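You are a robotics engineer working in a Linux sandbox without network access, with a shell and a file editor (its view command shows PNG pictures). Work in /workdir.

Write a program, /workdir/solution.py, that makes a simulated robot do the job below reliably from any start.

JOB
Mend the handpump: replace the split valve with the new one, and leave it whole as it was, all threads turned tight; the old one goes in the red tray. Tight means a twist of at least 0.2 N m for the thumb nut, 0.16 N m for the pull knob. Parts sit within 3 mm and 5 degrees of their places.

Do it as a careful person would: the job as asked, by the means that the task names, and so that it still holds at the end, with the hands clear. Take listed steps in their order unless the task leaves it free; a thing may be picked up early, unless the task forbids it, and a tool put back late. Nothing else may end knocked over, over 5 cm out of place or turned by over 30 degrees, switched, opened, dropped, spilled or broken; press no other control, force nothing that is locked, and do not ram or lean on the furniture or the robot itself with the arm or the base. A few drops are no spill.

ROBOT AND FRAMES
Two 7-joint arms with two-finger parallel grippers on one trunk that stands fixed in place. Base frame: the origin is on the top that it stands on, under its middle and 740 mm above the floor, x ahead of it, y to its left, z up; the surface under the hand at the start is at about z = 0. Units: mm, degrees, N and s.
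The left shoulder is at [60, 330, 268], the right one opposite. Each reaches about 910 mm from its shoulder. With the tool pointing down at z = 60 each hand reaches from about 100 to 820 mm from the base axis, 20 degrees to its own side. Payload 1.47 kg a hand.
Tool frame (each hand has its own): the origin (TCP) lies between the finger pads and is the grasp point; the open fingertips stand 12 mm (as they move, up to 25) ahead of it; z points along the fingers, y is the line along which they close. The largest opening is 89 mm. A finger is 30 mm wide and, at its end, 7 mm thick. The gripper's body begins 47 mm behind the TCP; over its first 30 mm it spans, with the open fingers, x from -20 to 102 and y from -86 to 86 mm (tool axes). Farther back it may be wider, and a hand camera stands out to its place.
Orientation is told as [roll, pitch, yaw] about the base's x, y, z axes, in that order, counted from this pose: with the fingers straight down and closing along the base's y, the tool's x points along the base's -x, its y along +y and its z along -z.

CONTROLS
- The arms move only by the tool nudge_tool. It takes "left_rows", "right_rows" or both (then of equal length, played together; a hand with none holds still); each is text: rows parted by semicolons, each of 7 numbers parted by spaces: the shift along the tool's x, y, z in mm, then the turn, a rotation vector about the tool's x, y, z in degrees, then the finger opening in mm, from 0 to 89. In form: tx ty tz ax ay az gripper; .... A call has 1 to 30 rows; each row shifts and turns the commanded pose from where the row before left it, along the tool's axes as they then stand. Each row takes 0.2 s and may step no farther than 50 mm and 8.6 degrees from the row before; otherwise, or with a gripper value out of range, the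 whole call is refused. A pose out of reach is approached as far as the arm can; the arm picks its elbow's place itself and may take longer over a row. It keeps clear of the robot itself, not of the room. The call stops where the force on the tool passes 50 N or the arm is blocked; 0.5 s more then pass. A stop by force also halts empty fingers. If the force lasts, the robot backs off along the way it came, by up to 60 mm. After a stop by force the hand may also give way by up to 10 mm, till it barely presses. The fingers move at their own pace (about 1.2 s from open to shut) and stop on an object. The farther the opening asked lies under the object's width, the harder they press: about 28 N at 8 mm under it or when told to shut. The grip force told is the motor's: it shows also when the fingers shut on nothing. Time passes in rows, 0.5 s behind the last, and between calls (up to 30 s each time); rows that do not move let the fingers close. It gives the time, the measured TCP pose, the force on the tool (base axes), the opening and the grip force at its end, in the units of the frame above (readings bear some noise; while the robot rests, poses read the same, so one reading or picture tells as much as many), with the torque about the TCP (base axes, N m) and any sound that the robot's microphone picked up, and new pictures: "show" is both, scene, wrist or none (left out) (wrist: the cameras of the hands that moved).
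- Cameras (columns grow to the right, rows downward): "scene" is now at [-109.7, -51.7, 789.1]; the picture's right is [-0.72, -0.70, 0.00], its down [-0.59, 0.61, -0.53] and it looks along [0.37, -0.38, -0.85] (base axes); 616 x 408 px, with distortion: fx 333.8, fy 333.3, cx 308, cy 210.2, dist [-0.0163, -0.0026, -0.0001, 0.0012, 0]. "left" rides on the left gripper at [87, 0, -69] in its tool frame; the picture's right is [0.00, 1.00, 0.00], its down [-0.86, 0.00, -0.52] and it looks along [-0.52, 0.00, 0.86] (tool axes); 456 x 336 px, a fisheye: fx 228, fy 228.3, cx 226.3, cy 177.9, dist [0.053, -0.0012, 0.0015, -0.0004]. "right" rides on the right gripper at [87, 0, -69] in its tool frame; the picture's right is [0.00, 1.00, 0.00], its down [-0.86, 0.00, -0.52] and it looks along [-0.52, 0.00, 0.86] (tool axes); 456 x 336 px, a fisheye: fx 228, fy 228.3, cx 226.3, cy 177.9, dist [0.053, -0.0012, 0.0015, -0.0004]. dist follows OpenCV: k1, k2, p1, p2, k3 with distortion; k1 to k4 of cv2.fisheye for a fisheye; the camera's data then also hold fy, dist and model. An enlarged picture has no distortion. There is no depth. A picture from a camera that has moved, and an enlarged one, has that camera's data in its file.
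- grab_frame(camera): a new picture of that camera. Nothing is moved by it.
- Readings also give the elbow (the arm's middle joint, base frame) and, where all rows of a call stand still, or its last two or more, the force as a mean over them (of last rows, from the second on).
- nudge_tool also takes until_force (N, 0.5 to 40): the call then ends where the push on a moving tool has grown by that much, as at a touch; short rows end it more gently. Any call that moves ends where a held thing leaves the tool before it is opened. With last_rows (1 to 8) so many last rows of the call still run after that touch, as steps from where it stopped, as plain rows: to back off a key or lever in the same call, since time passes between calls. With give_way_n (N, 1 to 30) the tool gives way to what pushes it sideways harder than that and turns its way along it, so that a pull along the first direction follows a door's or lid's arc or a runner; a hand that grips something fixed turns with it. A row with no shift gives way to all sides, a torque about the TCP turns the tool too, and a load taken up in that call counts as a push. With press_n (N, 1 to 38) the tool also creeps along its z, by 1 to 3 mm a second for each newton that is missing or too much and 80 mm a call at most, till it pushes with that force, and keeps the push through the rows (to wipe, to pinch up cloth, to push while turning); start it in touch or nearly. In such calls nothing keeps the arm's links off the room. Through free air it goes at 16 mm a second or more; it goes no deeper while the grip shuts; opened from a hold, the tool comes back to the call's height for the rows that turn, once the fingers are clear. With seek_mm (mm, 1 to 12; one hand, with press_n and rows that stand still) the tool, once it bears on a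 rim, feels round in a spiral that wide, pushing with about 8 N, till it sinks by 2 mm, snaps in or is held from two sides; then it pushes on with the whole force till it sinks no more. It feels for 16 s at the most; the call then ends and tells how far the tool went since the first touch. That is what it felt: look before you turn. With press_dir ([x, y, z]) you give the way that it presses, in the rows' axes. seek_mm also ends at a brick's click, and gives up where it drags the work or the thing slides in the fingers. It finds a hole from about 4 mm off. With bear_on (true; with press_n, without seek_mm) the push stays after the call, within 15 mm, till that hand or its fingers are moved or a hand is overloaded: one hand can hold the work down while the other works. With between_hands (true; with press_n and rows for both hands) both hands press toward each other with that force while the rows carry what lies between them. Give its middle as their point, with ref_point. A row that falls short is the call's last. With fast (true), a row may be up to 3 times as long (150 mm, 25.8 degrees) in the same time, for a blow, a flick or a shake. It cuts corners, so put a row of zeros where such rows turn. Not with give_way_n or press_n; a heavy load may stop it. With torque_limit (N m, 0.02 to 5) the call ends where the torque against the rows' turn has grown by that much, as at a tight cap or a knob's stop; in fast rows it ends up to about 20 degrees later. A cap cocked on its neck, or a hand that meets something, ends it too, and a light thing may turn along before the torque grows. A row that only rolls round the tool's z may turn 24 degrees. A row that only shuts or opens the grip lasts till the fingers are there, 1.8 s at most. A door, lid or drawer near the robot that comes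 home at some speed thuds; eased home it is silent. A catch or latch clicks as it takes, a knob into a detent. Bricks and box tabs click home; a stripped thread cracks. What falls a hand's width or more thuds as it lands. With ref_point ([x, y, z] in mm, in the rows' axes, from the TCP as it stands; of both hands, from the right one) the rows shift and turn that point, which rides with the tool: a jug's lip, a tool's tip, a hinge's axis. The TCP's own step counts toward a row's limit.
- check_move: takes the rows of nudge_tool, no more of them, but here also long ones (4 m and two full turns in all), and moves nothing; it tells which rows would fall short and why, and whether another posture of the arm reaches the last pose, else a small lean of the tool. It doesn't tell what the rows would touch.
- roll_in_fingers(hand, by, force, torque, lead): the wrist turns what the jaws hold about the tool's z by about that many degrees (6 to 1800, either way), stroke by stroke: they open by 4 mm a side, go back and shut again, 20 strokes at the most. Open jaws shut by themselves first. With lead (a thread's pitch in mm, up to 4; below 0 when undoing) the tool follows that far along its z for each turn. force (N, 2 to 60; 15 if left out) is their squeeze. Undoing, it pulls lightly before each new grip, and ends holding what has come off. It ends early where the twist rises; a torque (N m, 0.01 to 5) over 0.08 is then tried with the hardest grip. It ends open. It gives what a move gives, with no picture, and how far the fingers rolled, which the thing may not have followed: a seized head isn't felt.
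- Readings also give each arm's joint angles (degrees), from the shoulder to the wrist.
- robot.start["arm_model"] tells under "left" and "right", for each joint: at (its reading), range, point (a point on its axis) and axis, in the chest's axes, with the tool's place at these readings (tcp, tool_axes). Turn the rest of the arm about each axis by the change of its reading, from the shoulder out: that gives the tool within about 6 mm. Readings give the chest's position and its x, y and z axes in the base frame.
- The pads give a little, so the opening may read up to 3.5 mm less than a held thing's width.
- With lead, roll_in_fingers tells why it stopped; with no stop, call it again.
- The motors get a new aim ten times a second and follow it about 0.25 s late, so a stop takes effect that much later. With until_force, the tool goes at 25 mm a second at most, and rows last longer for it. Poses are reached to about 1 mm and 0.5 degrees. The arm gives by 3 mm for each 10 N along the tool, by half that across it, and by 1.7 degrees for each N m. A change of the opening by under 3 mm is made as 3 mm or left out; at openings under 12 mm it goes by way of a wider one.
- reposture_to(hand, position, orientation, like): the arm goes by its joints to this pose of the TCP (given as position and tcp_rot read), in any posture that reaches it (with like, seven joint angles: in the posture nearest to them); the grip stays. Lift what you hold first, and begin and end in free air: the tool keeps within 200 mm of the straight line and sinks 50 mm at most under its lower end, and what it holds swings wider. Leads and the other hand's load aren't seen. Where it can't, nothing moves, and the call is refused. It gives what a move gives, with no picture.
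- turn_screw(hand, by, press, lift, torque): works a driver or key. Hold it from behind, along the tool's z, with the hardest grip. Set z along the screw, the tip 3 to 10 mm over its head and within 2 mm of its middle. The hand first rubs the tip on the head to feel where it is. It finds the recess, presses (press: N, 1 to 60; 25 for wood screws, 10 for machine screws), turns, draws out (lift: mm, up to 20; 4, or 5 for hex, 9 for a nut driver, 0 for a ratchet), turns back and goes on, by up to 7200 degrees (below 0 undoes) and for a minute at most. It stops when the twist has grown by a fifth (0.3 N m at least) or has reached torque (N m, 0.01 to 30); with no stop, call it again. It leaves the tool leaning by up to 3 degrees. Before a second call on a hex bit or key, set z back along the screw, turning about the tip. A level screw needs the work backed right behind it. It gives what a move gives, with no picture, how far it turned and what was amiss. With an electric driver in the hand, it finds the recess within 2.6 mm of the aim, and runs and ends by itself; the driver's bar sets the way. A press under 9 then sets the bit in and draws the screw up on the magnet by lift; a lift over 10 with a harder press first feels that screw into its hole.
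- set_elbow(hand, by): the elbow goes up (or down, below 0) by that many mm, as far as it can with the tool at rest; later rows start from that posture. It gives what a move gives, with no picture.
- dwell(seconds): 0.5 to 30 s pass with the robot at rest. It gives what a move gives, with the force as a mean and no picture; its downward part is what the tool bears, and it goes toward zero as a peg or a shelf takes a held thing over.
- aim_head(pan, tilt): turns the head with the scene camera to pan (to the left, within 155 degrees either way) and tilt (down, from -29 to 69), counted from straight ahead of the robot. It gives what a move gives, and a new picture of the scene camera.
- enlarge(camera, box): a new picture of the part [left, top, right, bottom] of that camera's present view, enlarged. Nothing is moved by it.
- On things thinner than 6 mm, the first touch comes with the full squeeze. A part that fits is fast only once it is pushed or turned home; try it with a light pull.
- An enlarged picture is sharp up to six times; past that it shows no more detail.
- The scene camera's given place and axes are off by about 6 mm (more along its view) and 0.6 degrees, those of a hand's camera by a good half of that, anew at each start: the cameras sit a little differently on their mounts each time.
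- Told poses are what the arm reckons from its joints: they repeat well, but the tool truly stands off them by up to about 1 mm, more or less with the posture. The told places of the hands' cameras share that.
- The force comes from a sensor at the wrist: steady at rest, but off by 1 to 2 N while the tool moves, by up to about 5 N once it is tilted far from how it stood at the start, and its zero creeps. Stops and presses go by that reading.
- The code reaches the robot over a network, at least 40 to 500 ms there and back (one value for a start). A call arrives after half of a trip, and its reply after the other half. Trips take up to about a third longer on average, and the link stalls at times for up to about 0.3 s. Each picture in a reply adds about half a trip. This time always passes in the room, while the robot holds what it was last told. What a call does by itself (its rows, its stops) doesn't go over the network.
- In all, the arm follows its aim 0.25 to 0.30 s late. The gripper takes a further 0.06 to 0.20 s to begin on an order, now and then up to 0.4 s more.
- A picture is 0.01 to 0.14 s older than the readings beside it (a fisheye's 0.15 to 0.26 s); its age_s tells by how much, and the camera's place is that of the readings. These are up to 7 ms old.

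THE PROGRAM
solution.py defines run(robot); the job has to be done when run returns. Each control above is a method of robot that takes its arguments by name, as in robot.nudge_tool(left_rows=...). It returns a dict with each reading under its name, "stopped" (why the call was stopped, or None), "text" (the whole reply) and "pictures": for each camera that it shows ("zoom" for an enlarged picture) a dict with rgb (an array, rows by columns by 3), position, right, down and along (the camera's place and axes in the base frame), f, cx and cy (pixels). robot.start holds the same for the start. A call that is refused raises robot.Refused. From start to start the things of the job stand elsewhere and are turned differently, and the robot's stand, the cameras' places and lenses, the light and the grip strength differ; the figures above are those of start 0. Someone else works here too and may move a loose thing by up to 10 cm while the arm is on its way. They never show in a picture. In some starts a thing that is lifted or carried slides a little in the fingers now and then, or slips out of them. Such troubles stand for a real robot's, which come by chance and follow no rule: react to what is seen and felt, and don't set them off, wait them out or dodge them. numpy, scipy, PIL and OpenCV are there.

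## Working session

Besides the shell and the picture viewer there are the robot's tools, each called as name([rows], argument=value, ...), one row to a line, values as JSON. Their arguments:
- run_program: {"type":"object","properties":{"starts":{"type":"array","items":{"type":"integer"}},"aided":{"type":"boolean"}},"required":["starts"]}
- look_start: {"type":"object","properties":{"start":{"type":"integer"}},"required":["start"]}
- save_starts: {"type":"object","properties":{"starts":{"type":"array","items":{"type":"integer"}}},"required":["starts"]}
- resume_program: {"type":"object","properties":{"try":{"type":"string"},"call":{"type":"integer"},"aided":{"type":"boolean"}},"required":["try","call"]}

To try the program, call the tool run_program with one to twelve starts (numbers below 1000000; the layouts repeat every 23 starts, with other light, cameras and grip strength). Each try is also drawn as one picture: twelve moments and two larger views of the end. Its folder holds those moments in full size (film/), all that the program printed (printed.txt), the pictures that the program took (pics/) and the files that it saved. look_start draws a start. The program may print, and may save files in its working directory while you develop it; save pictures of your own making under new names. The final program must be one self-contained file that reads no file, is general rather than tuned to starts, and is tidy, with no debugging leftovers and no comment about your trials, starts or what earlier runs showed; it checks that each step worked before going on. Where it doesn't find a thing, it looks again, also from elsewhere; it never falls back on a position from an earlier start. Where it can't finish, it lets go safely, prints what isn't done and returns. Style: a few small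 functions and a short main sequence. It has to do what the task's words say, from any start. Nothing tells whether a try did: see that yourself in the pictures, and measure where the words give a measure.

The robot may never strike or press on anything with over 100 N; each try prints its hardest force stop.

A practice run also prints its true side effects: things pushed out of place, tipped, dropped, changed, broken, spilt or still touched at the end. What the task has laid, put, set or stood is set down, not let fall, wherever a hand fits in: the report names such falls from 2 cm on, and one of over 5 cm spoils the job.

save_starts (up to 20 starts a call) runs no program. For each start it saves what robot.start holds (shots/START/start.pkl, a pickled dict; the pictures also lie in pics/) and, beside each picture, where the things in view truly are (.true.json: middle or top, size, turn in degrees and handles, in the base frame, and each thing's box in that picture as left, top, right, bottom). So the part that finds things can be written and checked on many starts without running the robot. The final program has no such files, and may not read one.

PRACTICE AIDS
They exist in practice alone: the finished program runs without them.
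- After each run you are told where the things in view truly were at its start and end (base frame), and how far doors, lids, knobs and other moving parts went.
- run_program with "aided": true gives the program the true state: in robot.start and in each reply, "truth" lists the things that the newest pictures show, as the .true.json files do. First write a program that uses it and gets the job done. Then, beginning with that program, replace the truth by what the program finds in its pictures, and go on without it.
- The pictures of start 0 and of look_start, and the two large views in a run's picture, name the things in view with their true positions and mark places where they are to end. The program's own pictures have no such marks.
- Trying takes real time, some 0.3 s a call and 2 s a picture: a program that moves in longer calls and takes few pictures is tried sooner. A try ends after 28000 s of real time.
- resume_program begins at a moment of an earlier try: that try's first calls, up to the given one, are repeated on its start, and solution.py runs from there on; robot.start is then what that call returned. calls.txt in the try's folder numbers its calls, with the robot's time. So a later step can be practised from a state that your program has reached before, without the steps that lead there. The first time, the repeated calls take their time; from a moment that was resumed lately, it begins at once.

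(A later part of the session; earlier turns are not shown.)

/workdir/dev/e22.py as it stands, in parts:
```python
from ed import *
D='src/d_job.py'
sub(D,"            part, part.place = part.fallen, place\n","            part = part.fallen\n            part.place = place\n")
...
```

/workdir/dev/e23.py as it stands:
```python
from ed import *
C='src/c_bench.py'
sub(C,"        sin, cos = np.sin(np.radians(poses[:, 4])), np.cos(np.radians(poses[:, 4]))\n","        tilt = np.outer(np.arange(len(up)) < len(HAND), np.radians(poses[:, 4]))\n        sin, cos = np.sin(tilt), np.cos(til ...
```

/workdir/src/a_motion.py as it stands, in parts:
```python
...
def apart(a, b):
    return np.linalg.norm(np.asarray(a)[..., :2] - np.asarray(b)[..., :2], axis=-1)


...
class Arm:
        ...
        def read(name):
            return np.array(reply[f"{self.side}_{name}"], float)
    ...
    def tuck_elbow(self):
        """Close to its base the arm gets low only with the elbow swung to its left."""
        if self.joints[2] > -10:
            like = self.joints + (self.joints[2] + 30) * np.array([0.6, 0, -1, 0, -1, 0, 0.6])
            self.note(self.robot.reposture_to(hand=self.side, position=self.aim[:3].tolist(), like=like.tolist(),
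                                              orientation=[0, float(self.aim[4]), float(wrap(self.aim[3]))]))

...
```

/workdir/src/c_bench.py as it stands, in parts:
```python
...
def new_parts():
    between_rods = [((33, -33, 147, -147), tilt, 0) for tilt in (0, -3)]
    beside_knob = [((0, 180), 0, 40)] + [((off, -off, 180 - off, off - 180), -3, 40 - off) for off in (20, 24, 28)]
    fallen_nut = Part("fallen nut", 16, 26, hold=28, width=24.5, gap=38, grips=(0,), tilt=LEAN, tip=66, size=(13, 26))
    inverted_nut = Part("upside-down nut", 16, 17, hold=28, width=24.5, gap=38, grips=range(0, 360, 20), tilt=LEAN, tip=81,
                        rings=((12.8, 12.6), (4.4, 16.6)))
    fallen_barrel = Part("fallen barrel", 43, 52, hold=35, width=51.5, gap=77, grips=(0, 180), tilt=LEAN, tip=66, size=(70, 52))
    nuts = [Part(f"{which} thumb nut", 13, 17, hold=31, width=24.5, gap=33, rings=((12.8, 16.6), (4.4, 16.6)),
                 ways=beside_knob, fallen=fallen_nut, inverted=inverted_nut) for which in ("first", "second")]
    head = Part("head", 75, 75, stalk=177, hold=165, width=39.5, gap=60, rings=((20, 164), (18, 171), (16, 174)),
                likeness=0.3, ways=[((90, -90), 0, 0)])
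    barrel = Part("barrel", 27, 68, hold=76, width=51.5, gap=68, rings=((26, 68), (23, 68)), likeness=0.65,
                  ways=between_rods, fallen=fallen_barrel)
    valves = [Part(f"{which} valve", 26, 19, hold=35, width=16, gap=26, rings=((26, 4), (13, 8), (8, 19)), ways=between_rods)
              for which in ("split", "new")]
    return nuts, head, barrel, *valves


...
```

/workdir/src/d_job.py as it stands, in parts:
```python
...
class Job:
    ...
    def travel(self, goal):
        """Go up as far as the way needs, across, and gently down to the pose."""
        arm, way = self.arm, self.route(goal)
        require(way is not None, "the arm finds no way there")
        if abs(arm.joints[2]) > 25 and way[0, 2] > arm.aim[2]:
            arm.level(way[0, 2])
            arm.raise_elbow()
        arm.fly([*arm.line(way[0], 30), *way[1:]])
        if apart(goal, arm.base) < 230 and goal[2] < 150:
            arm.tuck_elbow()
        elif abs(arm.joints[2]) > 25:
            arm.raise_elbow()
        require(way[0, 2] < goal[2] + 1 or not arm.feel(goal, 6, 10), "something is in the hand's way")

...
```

```bash
cd /workdir; cat src/b_camera.py; cat lg.sh mk2.sh; cat dev/log.py
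```

```text
# ---------------------------------------------------------------- pictures

def project(view, points):
    """Pixel (column, row) of points in the base frame; far outside the picture for points behind the camera."""
    x, y, z = np.moveaxis((points - view["position"]) @ np.array([view["right"], view["down"], view["along"]]).T, -1, 0)
    k = view.get("dist", np.zeros(5))
    if view.get("model") == "fisheye":
        radius = np.hypot(x, y) + 1e-9
        angle = np.arctan2(radius, z)
        scale = angle * np.polyval([k[3], k[2], k[1], k[0], 1], np.minimum(angle, 1.4) ** 2) / radius
        u, v = x * scale, y * scale
    else:
        u, v = x / np.maximum(z, 1e-3), y / np.maximum(z, 1e-3)
        square = np.minimum(u * u + v * v, 2)
        scale = np.polyval([k[4], k[1], k[0], 1], square)
        u, v = (u * scale + 2 * k[2] * u * v + k[3] * (square + 2 * u * u),
                v * scale + 2 * k[3] * u * v + k[2] * (square + 2 * v * v))
    return np.stack([view["cx"] + view["f"] * u, view["cy"] + view.get("fy", view["f"]) * v], -1)


def tinted(picture):
    """The picture with its colours as (redness, blueness, brightness) relative to the table's wood."""
    view = dict(picture, position=np.array(picture["position"], float))
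    red, green, blue = np.moveaxis(np.log(picture["rgb"].astype(np.float32) + 4), -1, 0)
    tint = np.dstack([red - green, blue - green, (red + green + blue) / 3])
    pixels = tint[::2, ::2].reshape(-1, 3)
    ahead = sample(view, tint, plane(np.arange(-20, 260, 5.0), np.arange(-220, 220, 5.0), 0)).reshape(-1, 3)
    warm = ahead[(ahead[:, 0] > 0.18) & (ahead[:, 0] < 0.75) & (ahead[:, 1] < -0.15)]
    wood = np.median(warm, 0) if len(warm) > 1000 else np.float32([0.35, -0.4, np.median(pixels[:, 2])])
    for reach in (0.12, 0.09, 0.07):
        near = np.hypot(*(pixels[:, :2] - wood[:2]).T) < reach
        if near.mean() > 0.01:
            wood = np.median(pixels[near], 0)
    view["tint"] = tint - wood
    return view


def sample(view, image, points):
    """The image's values at points of the base frame, given as an array of rows and columns; NaN outside it."""
    where = project(view, points).astype(np.float32)
    return cv2.remap(image, where, None, cv2.INTER_LINEAR, borderMode=cv2.BORDER_CONSTANT, borderValue=(np.nan,) * 3)


def plane(xs, ys, z):
    return np.stack(np.broadcast_arrays(xs[:, None], ys[None, :], z), -1)


def bare_wood(view):
    """1 where the picture shows the bare table top."""
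    red, blue, bright = np.moveaxis(cv2.GaussianBlur(view["tint"], (0, 0), 0.8), -1, 0)
    wood = (abs(red + 0.02) < 0.13) & (blue > -0.17) & (blue < 0.2) & (bright > -1.1) & (bright < 0.7)
    return ndimage.binary_opening(ndimage.binary_closing(wood), iterations=2).astype(np.float32)


def fused(views, xs, ys, z=5):
    """The colours of a level plane by the vote of the views. Grey, as of the robot in the way, has no vote."""
    colours = np.array([sample(view, view["tint"], plane(xs, ys, z)) for view in views])
    colours[(colours[..., 0] < -0.15) & (colours[..., 0] > -0.48) & (colours[..., 1] > 0.15)] = np.nan
    colours[:, np.isfinite(colours[..., 0]).sum(0) < min(2, len(views))] = (-0.35, 0.4, 0)
    return np.nanmedian(colours, 0)


def greenness(colours):
    return np.exp(-0.5 * (((colours - (-0.63, 0.15, -0.3)) / (0.15, 0.25, 0.7)) ** 2).sum(-1))


def redness(colours):
    return np.exp(-0.5 * (((colours - (0.6, 0.2, -0.1)) / (0.2, 0.2, 0.6)) ** 2).sum(-1))


def brassiness(colours):
    """Brass is yellower than the wood, in its gleam as in its shade."""
    red, blue = colours[..., 0], colours[..., 1]
    return np.clip((-red - blue - 0.15) / 0.2, 0, 1) * (blue < 0.05) * (red > -0.42)


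def brass_map(views):
    """For each cell of the table, the share of the views that show brass there."""
    votes = np.array([brassiness(sample(view, view["tint"], plane(XS, YS, 10))) for view in views])
    return ndimage.gaussian_filter(np.nansum(votes, 0) / np.maximum(np.isfinite(votes).sum(0), 3), 2)


def peak(scores, xs, ys):
    """The place of the highest score, between the cells, and that score."""
    i, j = np.unravel_index(np.argmax(scores), scores.shape)
    place = []
    for line, k, axis in ((scores[:, j], i, xs), (scores[i], j, ys)):
        before, top, after = line[np.clip([k - 1, k, k + 1], 0, len(line) - 1)]
        place.append(axis[k] + (axis[1] - axis[0]) * 0.5 * (after - before) / (2 * top - before - after + 1e-9))
    return np.array(place), scores[i, j]


def find_patch(image, xs, ys, size):
    """The rectangle of this size that stands out most in the image: place, turn of its first side, contrast."""
    half = np.array(size) / 2 / (xs[1] - xs[0])
    reach = np.arange(-int(np.hypot(*half)) - 5, int(np.hypot(*half)) + 6)
    offsets, best = plane(reach, reach, 0)[..., :2], (None, 0, -1)
    for turn in range(0, 180, 5):
        beyond = np.maximum(abs(offsets @ heading(turn)) - half[0], abs(offsets @ heading(turn + 90)) - half[1])
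        inside, around = np.clip(0.5 - 0.8 * beyond, 0, 1), np.clip(2 - 0.8 * abs(beyond - 2.5), 0, 1)
        kernel = inside / inside.sum() - around / around.sum()
        place, score = peak(cv2.filter2D(image.astype(np.float32), -1, kernel, borderType=cv2.BORDER_CONSTANT), xs, ys)
        if score > best[2]:
            best = place, turn, score
    return best


def hub_side(view, place, yaw):
    """The yaw of a lying nut's axis, counted toward its hub."""
    ends = place + np.multiply.outer((1, -1), np.outer(np.arange(6, 12, 0.5), np.r_[heading(yaw), 0])) + (0, 0, 13)
    return yaw + 180 * np.argmax(np.nansum(brassiness(sample(view, view["tint"], ends)), 1))


def find_rings(view, guess, rings, reach, cell, taken=()):
    """Where level circles (radius, height and, if off the axis, x and y) best fit the view's edges, and how well (0 to 1)."""
    steps, total = int(reach / cell), 0
    for radius, z, *offset in rings:
        rim = int(radius / cell) + 3
        xs, ys = np.add.outer(guess[:2] + (offset or 0), np.arange(-steps - rim, steps + rim + 1) * cell)
        patch = sample(view, view["tint"], plane(xs, ys, z))
        along_x, along_y = np.nan_to_num(np.gradient(cv2.GaussianBlur(patch * (1.5, 1.5, 1), (0, 0), 1), axis=(0, 1)))
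        edges = ((along_x + 1j * along_y) ** 2).sum(-1) / ((along_x ** 2 + along_y ** 2).sum(-1) + 0.04 ** 2)
        offset = np.add.outer(np.arange(-rim, rim + 1), 1j * np.arange(-rim, rim + 1))
        ring = np.exp(-0.5 * ((abs(offset) - radius / cell) / 0.8) ** 2)
        total += signal.fftconvolve(edges, ring * np.exp(-2j * np.angle(offset)) / ring.sum(), "valid").real
    xs, ys = np.add.outer(guess[:2], np.arange(-steps, steps + 1) * cell)
    for place in taken:
        total[apart(plane(xs, ys, 0), place) < 20] = 0
    return peak(total / len(rings), xs, ys)


def fit_part(view, place, part):
    """Just where a part stands near this place, and how like it the thing there looks."""
    return find_rings(view, place, [(radius, place[2] + z) for radius, z in part.rings], 12, 0.4)


def remounted(view, mount, bias=0):
    """The view with its camera shifted and turned, in its own axes, by the six numbers of the mount."""
    axes = np.array([view["right"], view["down"], view["along"]])
    right, down, along = Rotation.from_rotvec(mount[3:], degrees=True).as_matrix() @ axes
    return dict(view, position=view["position"] + mount[:3] @ axes + bias, right=right, down=down, along=along)


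def on_pump(pump, along, across=0):
    """A place given along the line of the pump's tie rods and across it; the pump is (x, y, yaw)."""
    return pump[:2] + along * heading(pump[2]) + across * heading(pump[2] + 90)


def fit_pump(views, pump):
    """The pump's place and the hand camera's mount, from its nuts and foot bolts seen from several sides."""
    nuts = [(along, 0, [(12.8, 163.6), (4.4, 164.2)]) for along in (-ROD_SPAN, ROD_SPAN)]
    bolts = [(along, across, [(5.3, 13.6)]) for along, across in FOOT_BOLTS]
    fit = np.r_[pump, np.zeros(6)]

    def misfit(guess):
        errors = [(project(remounted(view, guess[3:]), np.r_[on_pump(guess, along, across), z]) - pixel)
                  * (view["position"][2] - z) / view["f"] for view, along, across, z, pixel in seen]
        return np.r_[np.ravel(errors) / 0.4, guess[3:6] / 4, guess[6:] / 0.4]

    for marks, reach in ((nuts, 18), (nuts + bolts, 6), (nuts + bolts, 2.5)):
        seen = []
        for view in views:
            true_view = remounted(view, fit[3:])
            for along, across, rings in marks:
                place, score = find_rings(true_view, on_pump(fit, along, across), rings, reach, 0.4)
                if score > 0.5:
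                    seen.append((view, along, across, rings[0][1], project(true_view, np.r_[place, rings[0][1]])))
        fit = optimize.least_squares(misfit, fit, loss="soft_l1").x
    require((abs(misfit(fit)[:-6]).reshape(-1, 2).max(1) < 3).sum() >= 7, "the pump's nuts and bolts are not seen")
    return fit[:3], fit[3:]


def spout_side(views, pump):
    """The pump's yaw, counted so that its spout points a quarter turn clockwise from it."""
    green = []
    for side in (-1, 1):
        spout = np.array([[np.r_[on_pump(pump, along, side * across), 118] for across in range(48, 70, 3)]
                          for along in (-3, 0, 3)])
        seen = [greenness(sample(view, view["tint"], spout)).mean() for view in views]
        green.append(np.nansum(np.square(seen)))
    return pump[2] + 180 * np.argmax(green)


def valve_yaw(view, place):
    """A valve's yaw, told by the gap in the thin dark cut round its flap."""
    points = place[:2] + np.arange(15.5, 21.5, 0.25)[:, None, None] * heading(np.arange(360))
    bright = sample(view, view["tint"], np.dstack([points, np.full(points.shape[:2], place[2] + 4)]))[..., 2]
    cut = np.nan_to_num(np.minimum(bright[:-8], bright[8:]) - bright[4:-4]).max(0)
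    cut = np.clip(cut / np.median(cut), 0.3, 0.6)
    return np.argmin(ndimage.gaussian_filter1d(cut, 30, mode="wrap")) - 90


def ear_holes(view, guess, z):
    """The middle and the yaw (x, y, yaw) of the hanging head, from the holes in its ears, under those of the guide plate."""
    pairs = [np.outer((-ROD_SPAN, ROD_SPAN), heading(guess[2] + turn)) for turn in range(-24, 25, 2)]
    fits = [find_rings(view, guess, [(5.25, z + up, *ear) for ear in ears for up in (0, 36.5)], 12, 1) for ears in pairs]
    best = np.argmax([score for _, score in fits])
    (first, second), scores = zip(*(find_rings(view, fits[best][0] + ear, [(5.25, z)], 3.5, 0.3) for ear in pairs[best]))
    scale, camera = 2 * ROD_SPAN / apart(first, second), view["position"][:2]
    require(min(scores) > 0.35 and abs(scale - 1) < 0.05, "the holes in the head's ears are not seen")
    return np.r_[camera + ((first + second) / 2 - camera) * scale, guess[2] + wrap(bearing(second - first) - guess[2])]
#!/bin/bash
# usage: lg.sh RUNFOLDER [pattern to drop]
grep -v "${2:-stroke\|travel}" runs/$1/log.txt | grep -v "> stops so far: [0-9]*\(, the hardest at [0-9]* N\)\?$" | cut -c1-210
#!/bin/bash
# usage: mk2.sh extra.py  -> solution.py = src/*.py + harness + extra
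cat src/*.py dev/harness.py "$@" > solution.py
# ---- development logging
REPLAY=None
_run=run
TAPE=None
def _truth(name):
    key={'first':'thumb nut','secon':'thumb nut','head':'pull knob','barre':'pump barrel','split':'split valve','new v':'new valve','upsid':'thumb nut'}[name[:5]]
    return [t for t in getattr(TAPE,'last_truth',[]) if t['name']==key]
def _p(*a):
    print('%6.1f #%d'%(TAPE.t,len(TAPE.log)-1),*[np.round(x,2 if np.abs(x).max()<2 else 1) if isinstance(x,(np.ndarray,float)) else x for x in a],file=LOG,flush=True)
def _hook(cls,name,after):
    f=getattr(cls,name)
    def g(self,*a,**k):
        try: r=f(self,*a,**k)
        except Trouble as e:
            _p('!!',name,e); raise
        after(self,r,*a,**k); return r
    setattr(cls,name,g)
_fr=find_rings
LAST={}
def find_rings(view,guess,rings,reach,cell,taken=()):
    r=_fr(view,guess,rings,reach,cell,taken); LAST['r']=r
    if reach>8 and reach!=18 and len(rings)!=4: _p('   rings',len(rings),reach,r[0],r[0]-guess[:2],round(float(r[1]),2))
    return r
def _loc(s,r,part,*a):
    if not r: return _p('not seen',part.name,a[0])
    ts=[t for t in _truth(part.name) if 'centre' in t]
    if ts:
        t=min(ts,key=lambda t:apart(t['centre'],part.place)); _p('locate',part.name,part.place,'err',part.place[:2]-t['centre'][:2],'yaw',round(wrap(part.yaw)),t['yaw'],'tilt',t['tilt'])
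    else: _p('locate',part.name,part.place)
_hook(Job,'sights',_loc)
_hook(Job,'measure_pump',lambda s,r:_p('pump',s.arm.side,s.pump.place,float(s.pump.yaw),'mount',s.arm.mount,[(p.grips,p.tilt) for p in(*s.nuts,s.head,s.barrel,s.new_valve)]))
_hook(Job,'measure_pump',lambda s,r:s.robot.aim_head(pan=float(bearing(s.pump.place[:2]+(110,0))),tilt=62))
_hook(Job,'trust_feel',lambda s,r:_p('felt',s.pump.place,float(s.pump.yaw),s.arm.bias))
_hook(Job,'rest',lambda s,r,a:_p('rest',a.side,a.pose))
_hook(Job,'locate',lambda s,r,t,*a:_p('patch',t.name,t.place,t.yaw,[(x['centre'],x['yaw'],x.get('tilt')) for x in getattr(TAPE,'last_truth',[]) if x['name']==('red tray' if t is s.tray else 'pump barrel' if 'barrel' in t.name else 'thumb nut') and 'centre' in x]))
_hook(Job,'stand_up',lambda s,r,p:_p('stood up',p))
_hook(Job,'fetch',lambda s,r,p,q:_p('fetched',p.name,q))
_hook(Job,'recover',lambda s,r,p:_p('recovered',p.name,p.place))
_hook(Bench,'find_brass',lambda s,r,*a:_p('brass at',r))
_hook(Arm,'tuck_elbow',lambda s,r:_p(' tuck',np.round(s.joints)))
_hook(Job,'pick_up',lambda s,r,p:_p('took',p.name,s.arm.pose,'w',s.arm.width,'shift',float(s.held_shift),'F',s.arm.force))
_lg=Job.let_go
def _let(s,z):
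    _p('let go',s.held.name,s.arm.pose,'dz',float(s.arm.pose[2]-z-s.held.hold),'w',s.arm.width,'F',s.arm.force,'phi',round(s.arm.wrist_angle(s.arm.pose)),'J',np.round(s.arm.joints[1:4])); _lg(s,z)
Job.let_go=_let
_hook(Job,'stroke',lambda s,r,n,sense,*a,**k:_p('  stroke',sense,float(n.place[2]),'yaw',round(wrap(s.arm.pose[3]-s.pump.yaw-n.grips[0])),'F',s.arm.force,'T',float(s.arm.twist),'w',s.arm.width,'STOP' if r else ''))
_hook(Job,'gauge',lambda s,r,n:_p(' gauge',n.name,round(float(n.place[2]-NUT_HOME),2),float(n.home)))
_hook(Job,'thread_head',lambda s,r,n:_p(' thread_head',r,s.arm.pose[:2]-n.seat[:2]))
_hook(Job,'wind',lambda s,r,*a:_p(' wind',a,r,float(s.arm.twist),float(s.arm.pose[3])))
_hook(Job,'travel',lambda s,r,g,*a:_p(' travel',g,'J',np.round(s.arm.joints)))
_hook(Arm,'feel',lambda s,r,g,f,*a:_p('  feel',float(g[2]),f,r,float(s.pose[2]),'F',s.force) if r or f<6 else 0)
_hook(Arm,'bears',lambda s,r:_p('  bears',float(r)))
_hook(Arm,'seek',lambda s,r:_p(' SEEK',s.pose))
_note=Arm.note
def _n(s,r):
    x=[l for l in r.get('text','').split('\n') if l and not l.startswith(('t:','left_','right_','chest','head pan','left joints','right joints','stops so far','hardest press')) and 'the torque grew' not in l and 'the force on the tool changed' not in l and not l.endswith('can: row 1')]
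    if x and TAPE and len(TAPE.log)>1: _p('   >',' / '.join(x)[:260])
    return _note(s,r)
Arm.note=_n
def run(robot):
    global TAPE,LOG
    LOG=open('log.txt','w'); TAPE=Tape(robot,REPLAY); T=time.time()
    _run(TAPE); print('sim',round(TAPE.t),'real',round(time.time()-T),'calls',len(TAPE.log))
```

```bash
cd /workdir; cp -r src dev/src_052; python3 - <<'E'
import re
p='src/c_bench.py'; s=open(p).read()
assert s.count('width=39.5, gap=60')==1
open(p,'w').write(s.replace('width=39.5, gap=60','width=39.5, gap=50'))
p='src/d_job.py'; s=open(p).read()
old='''        if apart(goal, arm.base) < 230 and goal[2] < 150:
            arm.tuck_elbow()
'''
new='''        close = apart(goal, arm.base)
        if close < 230 and goal[2] < 150 or close < 165 and arm.joints[2] > 5:
            arm.tuck_elbow()
'''
assert s.count(old)==1
open(p,'w').write(s.replace(old,new))
E
./mk2.sh dev/log.py; cd dev; python3 mock.py 2>&1 | tail -5; cd ..; ls runs | tail -5; ls runs/052* | head -30; grep -n "leant\|blocked" runs/052*/*/log.txt runs/052*/log.txt 2>/dev/null | head
```

```text
The pump is mended.
481 {'first thumb nut': 147.0, 'second thumb nut': 147.0}
052_start129
052_start155
052_start178
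052_start201
052_start224
runs/052_start128:
calls.txt
film
film.png
log.txt
pics
printed.txt
solution.py
tape.pkl

runs/052_start129:
calls.txt
film
film.png
log.txt
pics
printed.txt
solution.py
tape.pkl

runs/052_start155:
calls.txt
film
film.png
log.txt
pics
printed.txt
solution.py
tape.pkl

runs/052_start178/log.txt:200:1121.7 #597    > stopped in row 2 (right hand): the arm was blocked (arm near the robot's body); the commanded pose is now the measured one
runs/052_start201/log.txt:228:1177.1 #653    > stopped in row 1 (right hand): the arm was blocked (arm near the robot's body); the commanded pose is now the measured one
```

run_program(starts=[247,270,293,316,236,245])

```text
start 247: the program ran to its end; ended at 6111 s after 2269 calls; force stops 0; side effects: none; picture: runs/053_start247/film.png
truly, at the start (base frame, mm): new valve middle [180.0, -224.0, 10.0], turned -152.0 degrees; pump barrel middle [64.0, -177.0, 62.0], turned 45.0 degrees; spout head middle [79.0, -192.0, 111.0], turned 45.0 degrees; guide plate middle [64.0, -177.0, 151.0], turned 45.0 degrees; thumb nut middle [27.0, -214.0, 155.0], turned 45.0 degrees; thumb nut middle [100.0, -140.0, 155.0], turned 45.0 degrees; pull knob middle [64.0, -177.0, 197.0], turned 45.0 degrees; red tray top [185.0, -52.0, 4.0], turned 148.0 degrees; red tray middle [185.0, -52.0, 12.0], turned 148.0 degrees
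truly, at the end (base frame, mm): new valve middle [64.0, -176.0, 34.0], turned 47.0 degrees; pump barrel middle [64.0, -177.0, 62.0], turned 45.0 degrees; spout head middle [78.0, -193.0, 111.0], turned 45.0 degrees; guide plate middle [63.0, -176.0, 151.0], turned 45.0 degrees; thumb nut middle [27.0, -214.0, 155.0], turned 80.0 degrees; thumb nut middle [100.0, -140.0, 155.0], turned 64.0 degrees; pull knob middle [64.0, -177.0, 197.0], turned 45.0 degrees; split valve middle [184.0, -52.0, 14.0], turned 27.0 degrees; red tray top [185.0, -52.0, 4.0], turned 148.0 degrees; leaflet middle [-266.0, -147.0, 133.0], turned 34.0 degrees
put in the new valve: the valve is held the wrong way round
try the second nut again: the second thumb nut does not get tight in its place
try the second nut again: the second thumb nut does not get tight in its place
try the second nut again: the second thumb nut does not get tight in its place
try the second nut again: the second thumb nut does not get tight in its place
try the second nut again: the second thumb nut does not get tight in its place
try the second nut again: the second thumb nut does not get tight in its place
try the second nut again: the second thumb nut does not get tight in its place
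try the second nut again: the second thumb nut does not get tight in its place
Not done: try the second nut again
sim 6110 real 11531 calls 2270

start 270: the program ran to its end; ended at 2762 s after 1270 calls; force stops 0; side effects: none; picture: runs/053_start270/film.png
truly, at the start (base frame, mm): new valve middle [180.0, -224.0, 10.0], turned -152.0 degrees; pump barrel middle [64.0, -177.0, 62.0], turned 45.0 degrees; spout head middle [79.0, -192.0, 111.0], turned 45.0 degrees; red gasket middle [64.0, -177.0, 136.0], turned 45.0 degrees; guide plate middle [64.0, -177.0, 151.0], turned 45.0 degrees; thumb nut middle [27.0, -214.0, 155.0], turned 45.0 degrees; thumb nut middle [100.0, -140.0, 155.0], turned 45.0 degrees; pull knob middle [64.0, -177.0, 197.0], turned 45.0 degrees; red tray top [185.0, -52.0, 4.0], turned 148.0 degrees; red tray middle [185.0, -52.0, 12.0], turned 148.0 degrees
truly, at the end (base frame, mm): new valve middle [64.0, -176.0, 34.0], turned 47.0 degrees; pump barrel middle [64.0, -176.0, 62.0], turned 45.0 degrees; spout head middle [78.0, -192.0, 111.0], turned 45.0 degrees; guide plate middle [63.0, -176.0, 151.0], turned 45.0 degrees; thumb nut middle [27.0, -214.0, 155.0], turned 62.0 degrees; thumb nut middle [100.0, -140.0, 155.0], turned 39.0 degrees; pull knob middle [64.0, -176.0, 197.0], turned 45.0 degrees; split valve middle [185.0, -52.0, 14.0], turned 47.0 degrees; red tray top [185.0, -52.0, 4.0], turned 148.0 degrees; leaflet middle [-266.0, -147.0, 133.0], turned 34.0 degrees
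put in the new valve: the valve is held the wrong way round
tighten the second nut: the second thumb nut does not get tight in its place
The pump is mended.
sim 2762 real 4032 calls 1271

start 293: the program ran to its end; ended at 2374 s after 1123 calls; force stops 0; side effects: none; picture: runs/053_start293/film.png
truly, at the start (base frame, mm): new valve middle [180.0, -224.0, 10.0], turned -152.0 degrees; pump barrel middle [64.0, -177.0, 62.0], turned 45.0 degrees; spout head middle [79.0, -192.0, 111.0], turned 45.0 degrees; red gasket middle [64.0, -177.0, 136.0], turned 45.0 degrees; guide plate middle [64.0, -177.0, 151.0], turned 45.0 degrees; thumb nut middle [27.0, -214.0, 155.0], turned 45.0 degrees; thumb nut middle [100.0, -140.0, 155.0], turned 45.0 degrees; pull knob middle [64.0, -177.0, 197.0], turned 45.0 degrees; red tray top [185.0, -52.0, 4.0], turned 148.0 degrees; red tray middle [185.0, -52.0, 12.0], turned 148.0 degrees
truly, at the end (base frame, mm): new valve middle [63.0, -176.0, 33.0], turned 47.0 degrees; pump barrel middle [64.0, -176.0, 62.0], turned 45.0 degrees; spout head middle [79.0, -191.0, 111.0], turned 45.0 degrees; guide plate middle [63.0, -176.0, 151.0], turned 45.0 degrees; thumb nut middle [27.0, -214.0, 155.0], turned 57.0 degrees; thumb nut middle [100.0, -140.0, 155.0], turned 55.0 degrees; pull knob middle [64.0, -176.0, 197.0], turned 45.0 degrees; split valve middle [184.0, -52.0, 14.0], turned 27.0 degrees; red tray top [185.0, -52.0, 4.0], turned 148.0 degrees; leaflet middle [-266.0, -147.0, 133.0], turned 34.0 degrees
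put in the new valve: the valve is held the wrong way round
The pump is mended.
sim 2374 real 2922 calls 1124

start 316: the program ran to its end; ended at 2588 s after 1207 calls; force stops 0; side effects: none; picture: runs/053_start316/film.png
truly, at the start (base frame, mm): new valve middle [180.0, -224.0, 10.0], turned -152.0 degrees; pump barrel middle [64.0, -177.0, 62.0], turned 45.0 degrees; spout head middle [79.0, -192.0, 111.0], turned 45.0 degrees; guide plate middle [64.0, -177.0, 151.0], turned 45.0 degrees; thumb nut middle [27.0, -214.0, 155.0], turned 45.0 degrees; thumb nut middle [100.0, -140.0, 155.0], turned 45.0 degrees; pull knob middle [64.0, -177.0, 197.0], turned 45.0 degrees; red tray top [185.0, -52.0, 4.0], turned 148.0 degrees; red tray middle [185.0, -52.0, 12.0], turned 148.0 degrees
truly, at the end (base frame, mm): new valve middle [64.0, -176.0, 34.0], turned 44.0 degrees; pump barrel middle [64.0, -176.0, 62.0], turned 42.0 degrees; spout head middle [78.0, -192.0, 111.0], turned 45.0 degrees; guide plate middle [63.0, -176.0, 151.0], turned 45.0 degrees; thumb nut middle [27.0, -214.0, 155.0], turned 83.0 degrees; thumb nut middle [100.0, -140.0, 155.0], turned -30.0 degrees; pull knob middle [63.0, -177.0, 197.0], turned 45.0 degrees; split valve middle [184.0, -50.0, 14.0], turned 28.0 degrees; red tray top [185.0, -52.0, 4.0], turned 148.0 degrees; leaflet middle [-266.0, -147.0, 133.0], turned 34.0 degrees
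take off the first nut: the arm was stopped: stopped in row 20 (right hand): the held thing left the tool; the commanded pose is now the measured one
put in the new valve: the valve is held the wrong way round
put in the new valve: the valve sits askew
put in the new valve: the arm was stopped: stopped in row 7 (right hand): the held thing left the tool; the commanded pose is now the measured one
put in the new valve: the valve is held the wrong way round
The pump is mended.
sim 2588 real 3103 calls 1208

start 236: the program ran to its end; ended at 1698 s after 773 calls; force stops 0; side effects: none; picture: runs/053_start236/film.png
truly, at the start (base frame, mm): new valve middle [434.0, 7.0, 10.0], turned 126.0 degrees; pump barrel middle [64.0, -106.0, 62.0], turned 45.0 degrees; spout head middle [79.0, -121.0, 111.0], turned 45.0 degrees; red gasket middle [64.0, -106.0, 136.0], turned 45.0 degrees; guide plate middle [64.0, -106.0, 151.0], turned 45.0 degrees; thumb nut middle [27.0, -143.0, 155.0], turned 45.0 degrees; thumb nut middle [100.0, -69.0, 155.0], turned 45.0 degrees; pull knob middle [64.0, -106.0, 197.0], turned 45.0 degrees; red tray top [238.0, 29.0, 4.0], turned 118.0 degrees; red tray middle [238.0, 29.0, 12.0], turned 118.0 degrees
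truly, at the end (base frame, mm): new valve middle [63.0, -105.0, 34.0], turned 44.0 degrees; pump barrel middle [64.0, -105.0, 62.0], turned 45.0 degrees; spout head middle [78.0, -121.0, 111.0], turned 45.0 degrees; guide plate middle [63.0, -105.0, 151.0], turned 45.0 degrees; thumb nut middle [27.0, -143.0, 155.0], turned 112.0 degrees; thumb nut middle [100.0, -69.0, 155.0], turned 16.0 degrees; pull knob middle [63.0, -106.0, 197.0], turned 45.0 degrees; split valve middle [239.0, 28.0, 14.0], turned 67.0 degrees; red tray top [238.0, 29.0, 4.0], turned 118.0 degrees
The pump is mended.
sim 1698 real 2142 calls 774

start 245: the program ran to its end; ended at 1469 s after 784 calls; force stops 0; side effects: none; picture: runs/053_start245/film.png
truly, at the start (base frame, mm): new valve middle [297.0, -60.0, 10.0], turned 161.0 degrees; pump barrel middle [64.0, -106.0, 62.0], turned 45.0 degrees; spout head middle [79.0, -121.0, 111.0], turned 45.0 degrees; red gasket middle [64.0, -106.0, 136.0], turned 45.0 degrees; guide plate middle [64.0, -106.0, 151.0], turned 45.0 degrees; thumb nut middle [27.0, -143.0, 155.0], turned 45.0 degrees; thumb nut middle [100.0, -69.0, 155.0], turned 45.0 degrees; pull knob middle [64.0, -106.0, 197.0], turned 45.0 degrees; red tray top [262.0, 120.0, 4.0], turned 45.0 degrees; red tray middle [262.0, 120.0, 12.0], turned 45.0 degrees
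truly, at the end (base frame, mm): new valve middle [63.0, -105.0, 33.0], turned 46.0 degrees; pump barrel middle [63.0, -105.0, 62.0], turned 45.0 degrees; spout head middle [79.0, -121.0, 111.0], turned 45.0 degrees; guide plate middle [63.0, -105.0, 150.0], turned 45.0 degrees; thumb nut middle [27.0, -143.0, 155.0], turned 43.0 degrees; thumb nut middle [100.0, -69.0, 154.0], turned -117.0 degrees; pull knob middle [63.0, -106.0, 197.0], turned 45.0 degrees; split valve middle [260.0, 119.0, 14.0], turned 27.0 degrees; red tray top [262.0, 120.0, 4.0], turned 45.0 degrees; leaflet middle [-287.0, -126.0, 133.0], turned 50.0 degrees
The pump is mended.
sim 1469 real 1869 calls 785
```

```bash
cd /workdir; grep -n "leant\|blocked" runs/053*/log.txt | head; for s in 247 270; do echo == $s; grep -n "tuck\|gauge\|wind\|!!\|let go\|felt\|pump right\|SEEK" runs/053_start$s/log.txt | cut -c1-200 | head -90; done
```

```text
== 247
2:  70.9 #31  tuck [ 46. -71.  15. 140.  15. 109.  67.]
6:  88.3 #84 pump right [  64.2 -176.4    0. ] 44.7 mount [-3.5  0.1 -1.6 -0.4  0.2  0.1] [([180], 0), ([-152], -3), ([90, -90], 0), ([-147], -3), ([-147], -3)]
7: 120.8 #89  tuck [ 70. -73. -16. 155. -15.  96.  43.]
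13: 166.4 #112  gauge first thumb nut 0.0 188.2
46: 349.8 #176 let go first thumb nut [ 275.9   52.6   31.5 -119.9    0. ] dz 0.5 w 23.6 F [-0.1 -0.2  0.3] phi 0 J [ 15.  -1. 135.]
47: 369.5 #185  tuck [118. -75.  -7. 154.  -5. 103.  43.]
50: 391.7 #196  gauge second thumb nut 0.0 188.2
162: 968.9 #419 let go second thumb nut [ 276.  -223.3   32.1 -180.    -3. ] dz 1.1 w 23.6 F [-0.7  0.  -0.1] phi -26 J [-16.  -7. 172.]
163: 976.7 #423 felt [  63.6 -176.6    0. ] 45.0 [-0.67 -0.11  0.  ]
164: 991.1 #430  tuck [ 87. -71.   1. 157.   1.  94. 132.]
171:1033.7 #446 let go head [ 359.4 -127.7  166.3  135.     0. ] dz 1.3 w 39.2 F [-0.7  0.  -8.3] phi -79 J [-17. -14. 144.]
172:1052.5 #455  tuck [122. -72. -18. 154. -15.  99.  36.]
177:1092.5 #470 let go barrel [ 347.4   28.8   76.9 -120.2   -3. ] dz 0.9 w 52.0 F [-0.3 -0.1 -2.9] phi 8 J [ 15. -25. 127.]
178:1114.1 #481  tuck [122. -77. -23. 164. -21.  94.  38.]
185:1157.4 #500 let go split valve [ 184.3  -51.6   39.2 -120.    -3. ] dz 4.2 w 15.6 F [-0.7 -0.1 -0.2] phi -6 J [ -6.  -9. 160.]
191:1190.0 #520  tuck [ 46. -55. -15. 169.  -3.  78.  40.]
196:1225.5 #534 let go new valve [ 204.4   88.    37.6 -120.2  -15. ] dz 2.6 w 15.6 F [-1.2 -0.3  0. ] phi -11 J [ 22.  -4. 120.]
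202:1266.4 #556  tuck [108. -72. -13. 164. -12.  90.  26.]
205:1280.8 #560 let go new valve [  64.  -175.9   60.  -101.8   -3. ] dz 1.0 w 15.6 F [-0.7  0.5 -0.1] phi -10 J [-106.  -77.  181.]
206:1290.9 #566  tuck [102. -71. -11. 166.  -9.  88.  22.]
215:1342.0 #594  tuck [121. -72. -18. 155. -15.  98.  36.]
218:1366.0 #604 let go barrel [  64.  -176.6  104.5 -102.    -3. ] dz 0.5 w 52.0 F [-0.6  0.2 -3. ] phi -11 J [-76. -37. 181.]
226:1419.1 #634  tuck [ 84. -63.   2. 140.   2. 103. 131.]
237:1490.7 #679  wind (0.24, 60) True 0.32 126.9
238:1491.9 #680 let go head [  63.6 -175.8  208.2  134.4    0. ] dz 0.2 w 39.2 F [-0.7  0.2 -0.8] phi -134 J [-75.   3. 168.]
245:1544.6 #705  tuck [117. -77.  -6. 158.  -4. 101.  42.]
248:1557.1 #710 let go second thumb nut [  26.9 -213.4  186.  -107.1   -3. ] dz 0.5 w 24.8 F [-0.7  0.3 -0.1] phi -33 J [-84.  -8. 173.]
250:1576.2 #721  gauge second thumb nut 7.6 188.2
324:1972.2 #873  gauge second thumb nut 1.7 188.2
342:2071.4 #913  gauge second thumb nut 0.6 188.2
351:2133.4 #943 let go first thumb nut [ 100.  -140.2  185.4 -134.9    0. ] dz -0.1 w 23.6 F [-0.5  0.4 -0.2] phi -33 J [-62.  -9. 168.]
353:2151.9 #953  gauge first thumb nut 7.3 188.2
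376:2290.9 #1006  gauge first thumb nut 1.5 188.2
382:2333.6 #1025  gauge first thumb nut 0.5 188.2
384:2357.4 #1038  gauge first thumb nut 0.5 188.2
389:2391.5 #1047  wind (0.12, 8) True 0.15 -105.0
392:2420.8 #1061  gauge second thumb nut 0.7 188.2
401:2477.5 #1081  wind (0.3, 8) False 0.29 -117.9
403:2490.2 #1087  wind (0.3, 8) True 0.36 -125.3
406:2519.0 #1101  gauge first thumb nut -0.2 188.2
408:2525.2 #1104  wind (0.3, 8) True 0.36 -99.0
411:2556.7 #1120  gauge second thumb nut 0.1 188.2
479:3001.6 #1265  gauge second thumb nut 0.3 188.2
547:3450.5 #1411  gauge second thumb nut 0.2 188.2
615:3895.7 #1557  gauge second thumb nut 0.2 188.2
683:4338.8 #1700  gauge second thumb nut 0.1 188.2
751:4784.0 #1843  gauge second thumb nut 0.3 188.2
819:5233.0 #1989  gauge second thumb nut 0.0 188.2
887:5677.0 #2133  gauge second thumb nut 0.1 188.2
== 270
2:  63.4 #30  tuck [ 82. -64.   2. 141.   2. 103.  95.]
6:  80.4 #84 pump right [  64.1 -176.7    0. ] 44.9 mount [-0.39  0.55  1.15 -0.22 -0.21 -0.12] [([180], 0), ([-152], -3), ([90, -90], 0), ([-147], -3), ([-147], -3)]
7: 102.8 #89  tuck [ 61. -69. -11. 155. -10.  94.  35.]
13: 143.4 #112  gauge first thumb nut 0.0 187.8
46: 313.4 #176 let go first thumb nut [ 287.8   52.6   31.7 -120.1    0. ] dz 0.7 w 25.2 F [ 0.1 -0.2 -0.1] phi 1 J [ 17. -20. 134.]
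49: 348.9 #195  gauge second thumb nut 0.0 188.2
153: 852.1 #401 let go second thumb nut [ 276.3 -223.8   31.9 -180.    -3. ] dz 0.9 w 23.6 F [-0.1  0.4  0.2] phi -26 J [-20. -43. 172.]
154: 859.0 #405 felt [  63.8 -176.8    0. ] 44.9 [-0.39 -0.2   0.  ]
155: 874.4 #414  tuck [ 86. -71.   1. 157.   1.  94. 132.]
162: 912.8 #430 let go head [ 359.7 -127.   166.2  135.1    0. ] dz 1.2 w 39.6 F [-0.6  0.1 -8.2] phi -79 J [-16.  -6. 144.]
163: 930.4 #439  tuck [122. -72. -18. 154. -15.  99.  37.]
168: 969.5 #456 let go barrel [ 360.3   28.4   76.2 -119.9   -3. ] dz 0.2 w 52.0 F [-0.3  0.1 -2.8] phi 10 J [ 17. -31. 125.]
169: 988.8 #467  tuck [122. -77. -23. 165. -20.  93.  38.]
176:1032.2 #489 let go split valve [ 185.1  -51.5   39.6 -100.1   -3. ] dz 4.6 w 15.6 F [-0.4  0.   0. ] phi 14 J [ -6.  -9. 160.]
182:1061.8 #509  tuck [ 44. -55. -13. 169.  -2.  78.  38.]
187:1090.8 #520 let go new valve [ 215.8   88.    38.1 -120.   -15. ] dz 3.1 w 15.6 F [-0.4  0.6 -0.1] phi -10 J [ 23.  -2. 118.]
193:1126.3 #542  tuck [105. -72. -12. 164. -10.  90.  24.]
196:1142.9 #549 let go new valve [  63.9 -177.1   59.2 -102.1   -3. ] dz 0.2 w 15.6 F [-0.6  0.9 -0.2] phi -11 J [-113.  -80.  181.]
197:1151.6 #555  tuck [102. -72. -10. 166.  -8.  88.  22.]
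206:1200.0 #586  tuck [121. -72. -18. 155. -15.  98.  36.]
209:1217.0 #593 let go barrel [  64.2 -176.9  104.3 -101.7   -3. ] dz 0.3 w 52.0 F [-0.6  0.3 -3. ] phi -10 J [-77. -38. 181.]
217:1264.5 #623  tuck [112. -65.  -9. 140.  -8. 105. 150.]
228:1322.2 #664  wind (0.24, 60) True 0.26 127.1
229:1323.2 #665 let go head [  63.2 -176.4  207.1  134.7    0. ] dz -0.9 w 39.1 F [-0.6  0.2 -0.5] phi -134 J [-77. -13. 168.]
236:1370.4 #689  tuck [116. -76.  -7. 158.  -4. 101.  41.]
239:1382.7 #695 let go second thumb nut [  27.1 -213.1  185.8 -107.1   -3. ] dz 0.3 w 24.8 F [-0.8  0.2  0. ] phi -33 J [-84.  -9. 172.]
241:1399.3 #705  gauge second thumb nut 7.4 188.2
315:1768.1 #859  gauge second thumb nut 1.9 188.2
336:1877.4 #908  gauge second thumb nut 0.3 188.2
345:1933.7 #938 let go first thumb nut [ 100.7 -139.9  185.8 -134.8    0. ] dz 0.3 w 23.6 F [-0.3  0.3  0.1] phi -33 J [-62. -10. 168.]
347:1950.0 #948  gauge first thumb nut 7.5 187.8
370:2074.9 #998  gauge first thumb nut 1.8 187.8
377:2119.0 #1019  gauge first thumb nut 0.5 187.8
379:2138.4 #1030  gauge first thumb nut 0.4 187.8
382:2159.1 #1037  wind (0.12, 8) True 0.12 -163.5
385:2189.5 #1054  gauge second thumb nut 0.2 188.2
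453:2609.3 #1200  gauge second thumb nut 0.1 188.2
458:2637.1 #1212  wind (0.3, 8) False 0.21 -104.8
460:2643.0 #1215  wind (0.3, 8) True 0.31 -97.4
463:2669.6 #1229  gauge first thumb nut -0.1 187.8
465:2676.8 #1232  wind (0.3, 8) True 0.42 -120.4
468:2706.2 #1249  gauge second thumb nut 0.0 188.2
477:2754.4 #1266  wind (0.3, 8) True 0.32 -97.6
```

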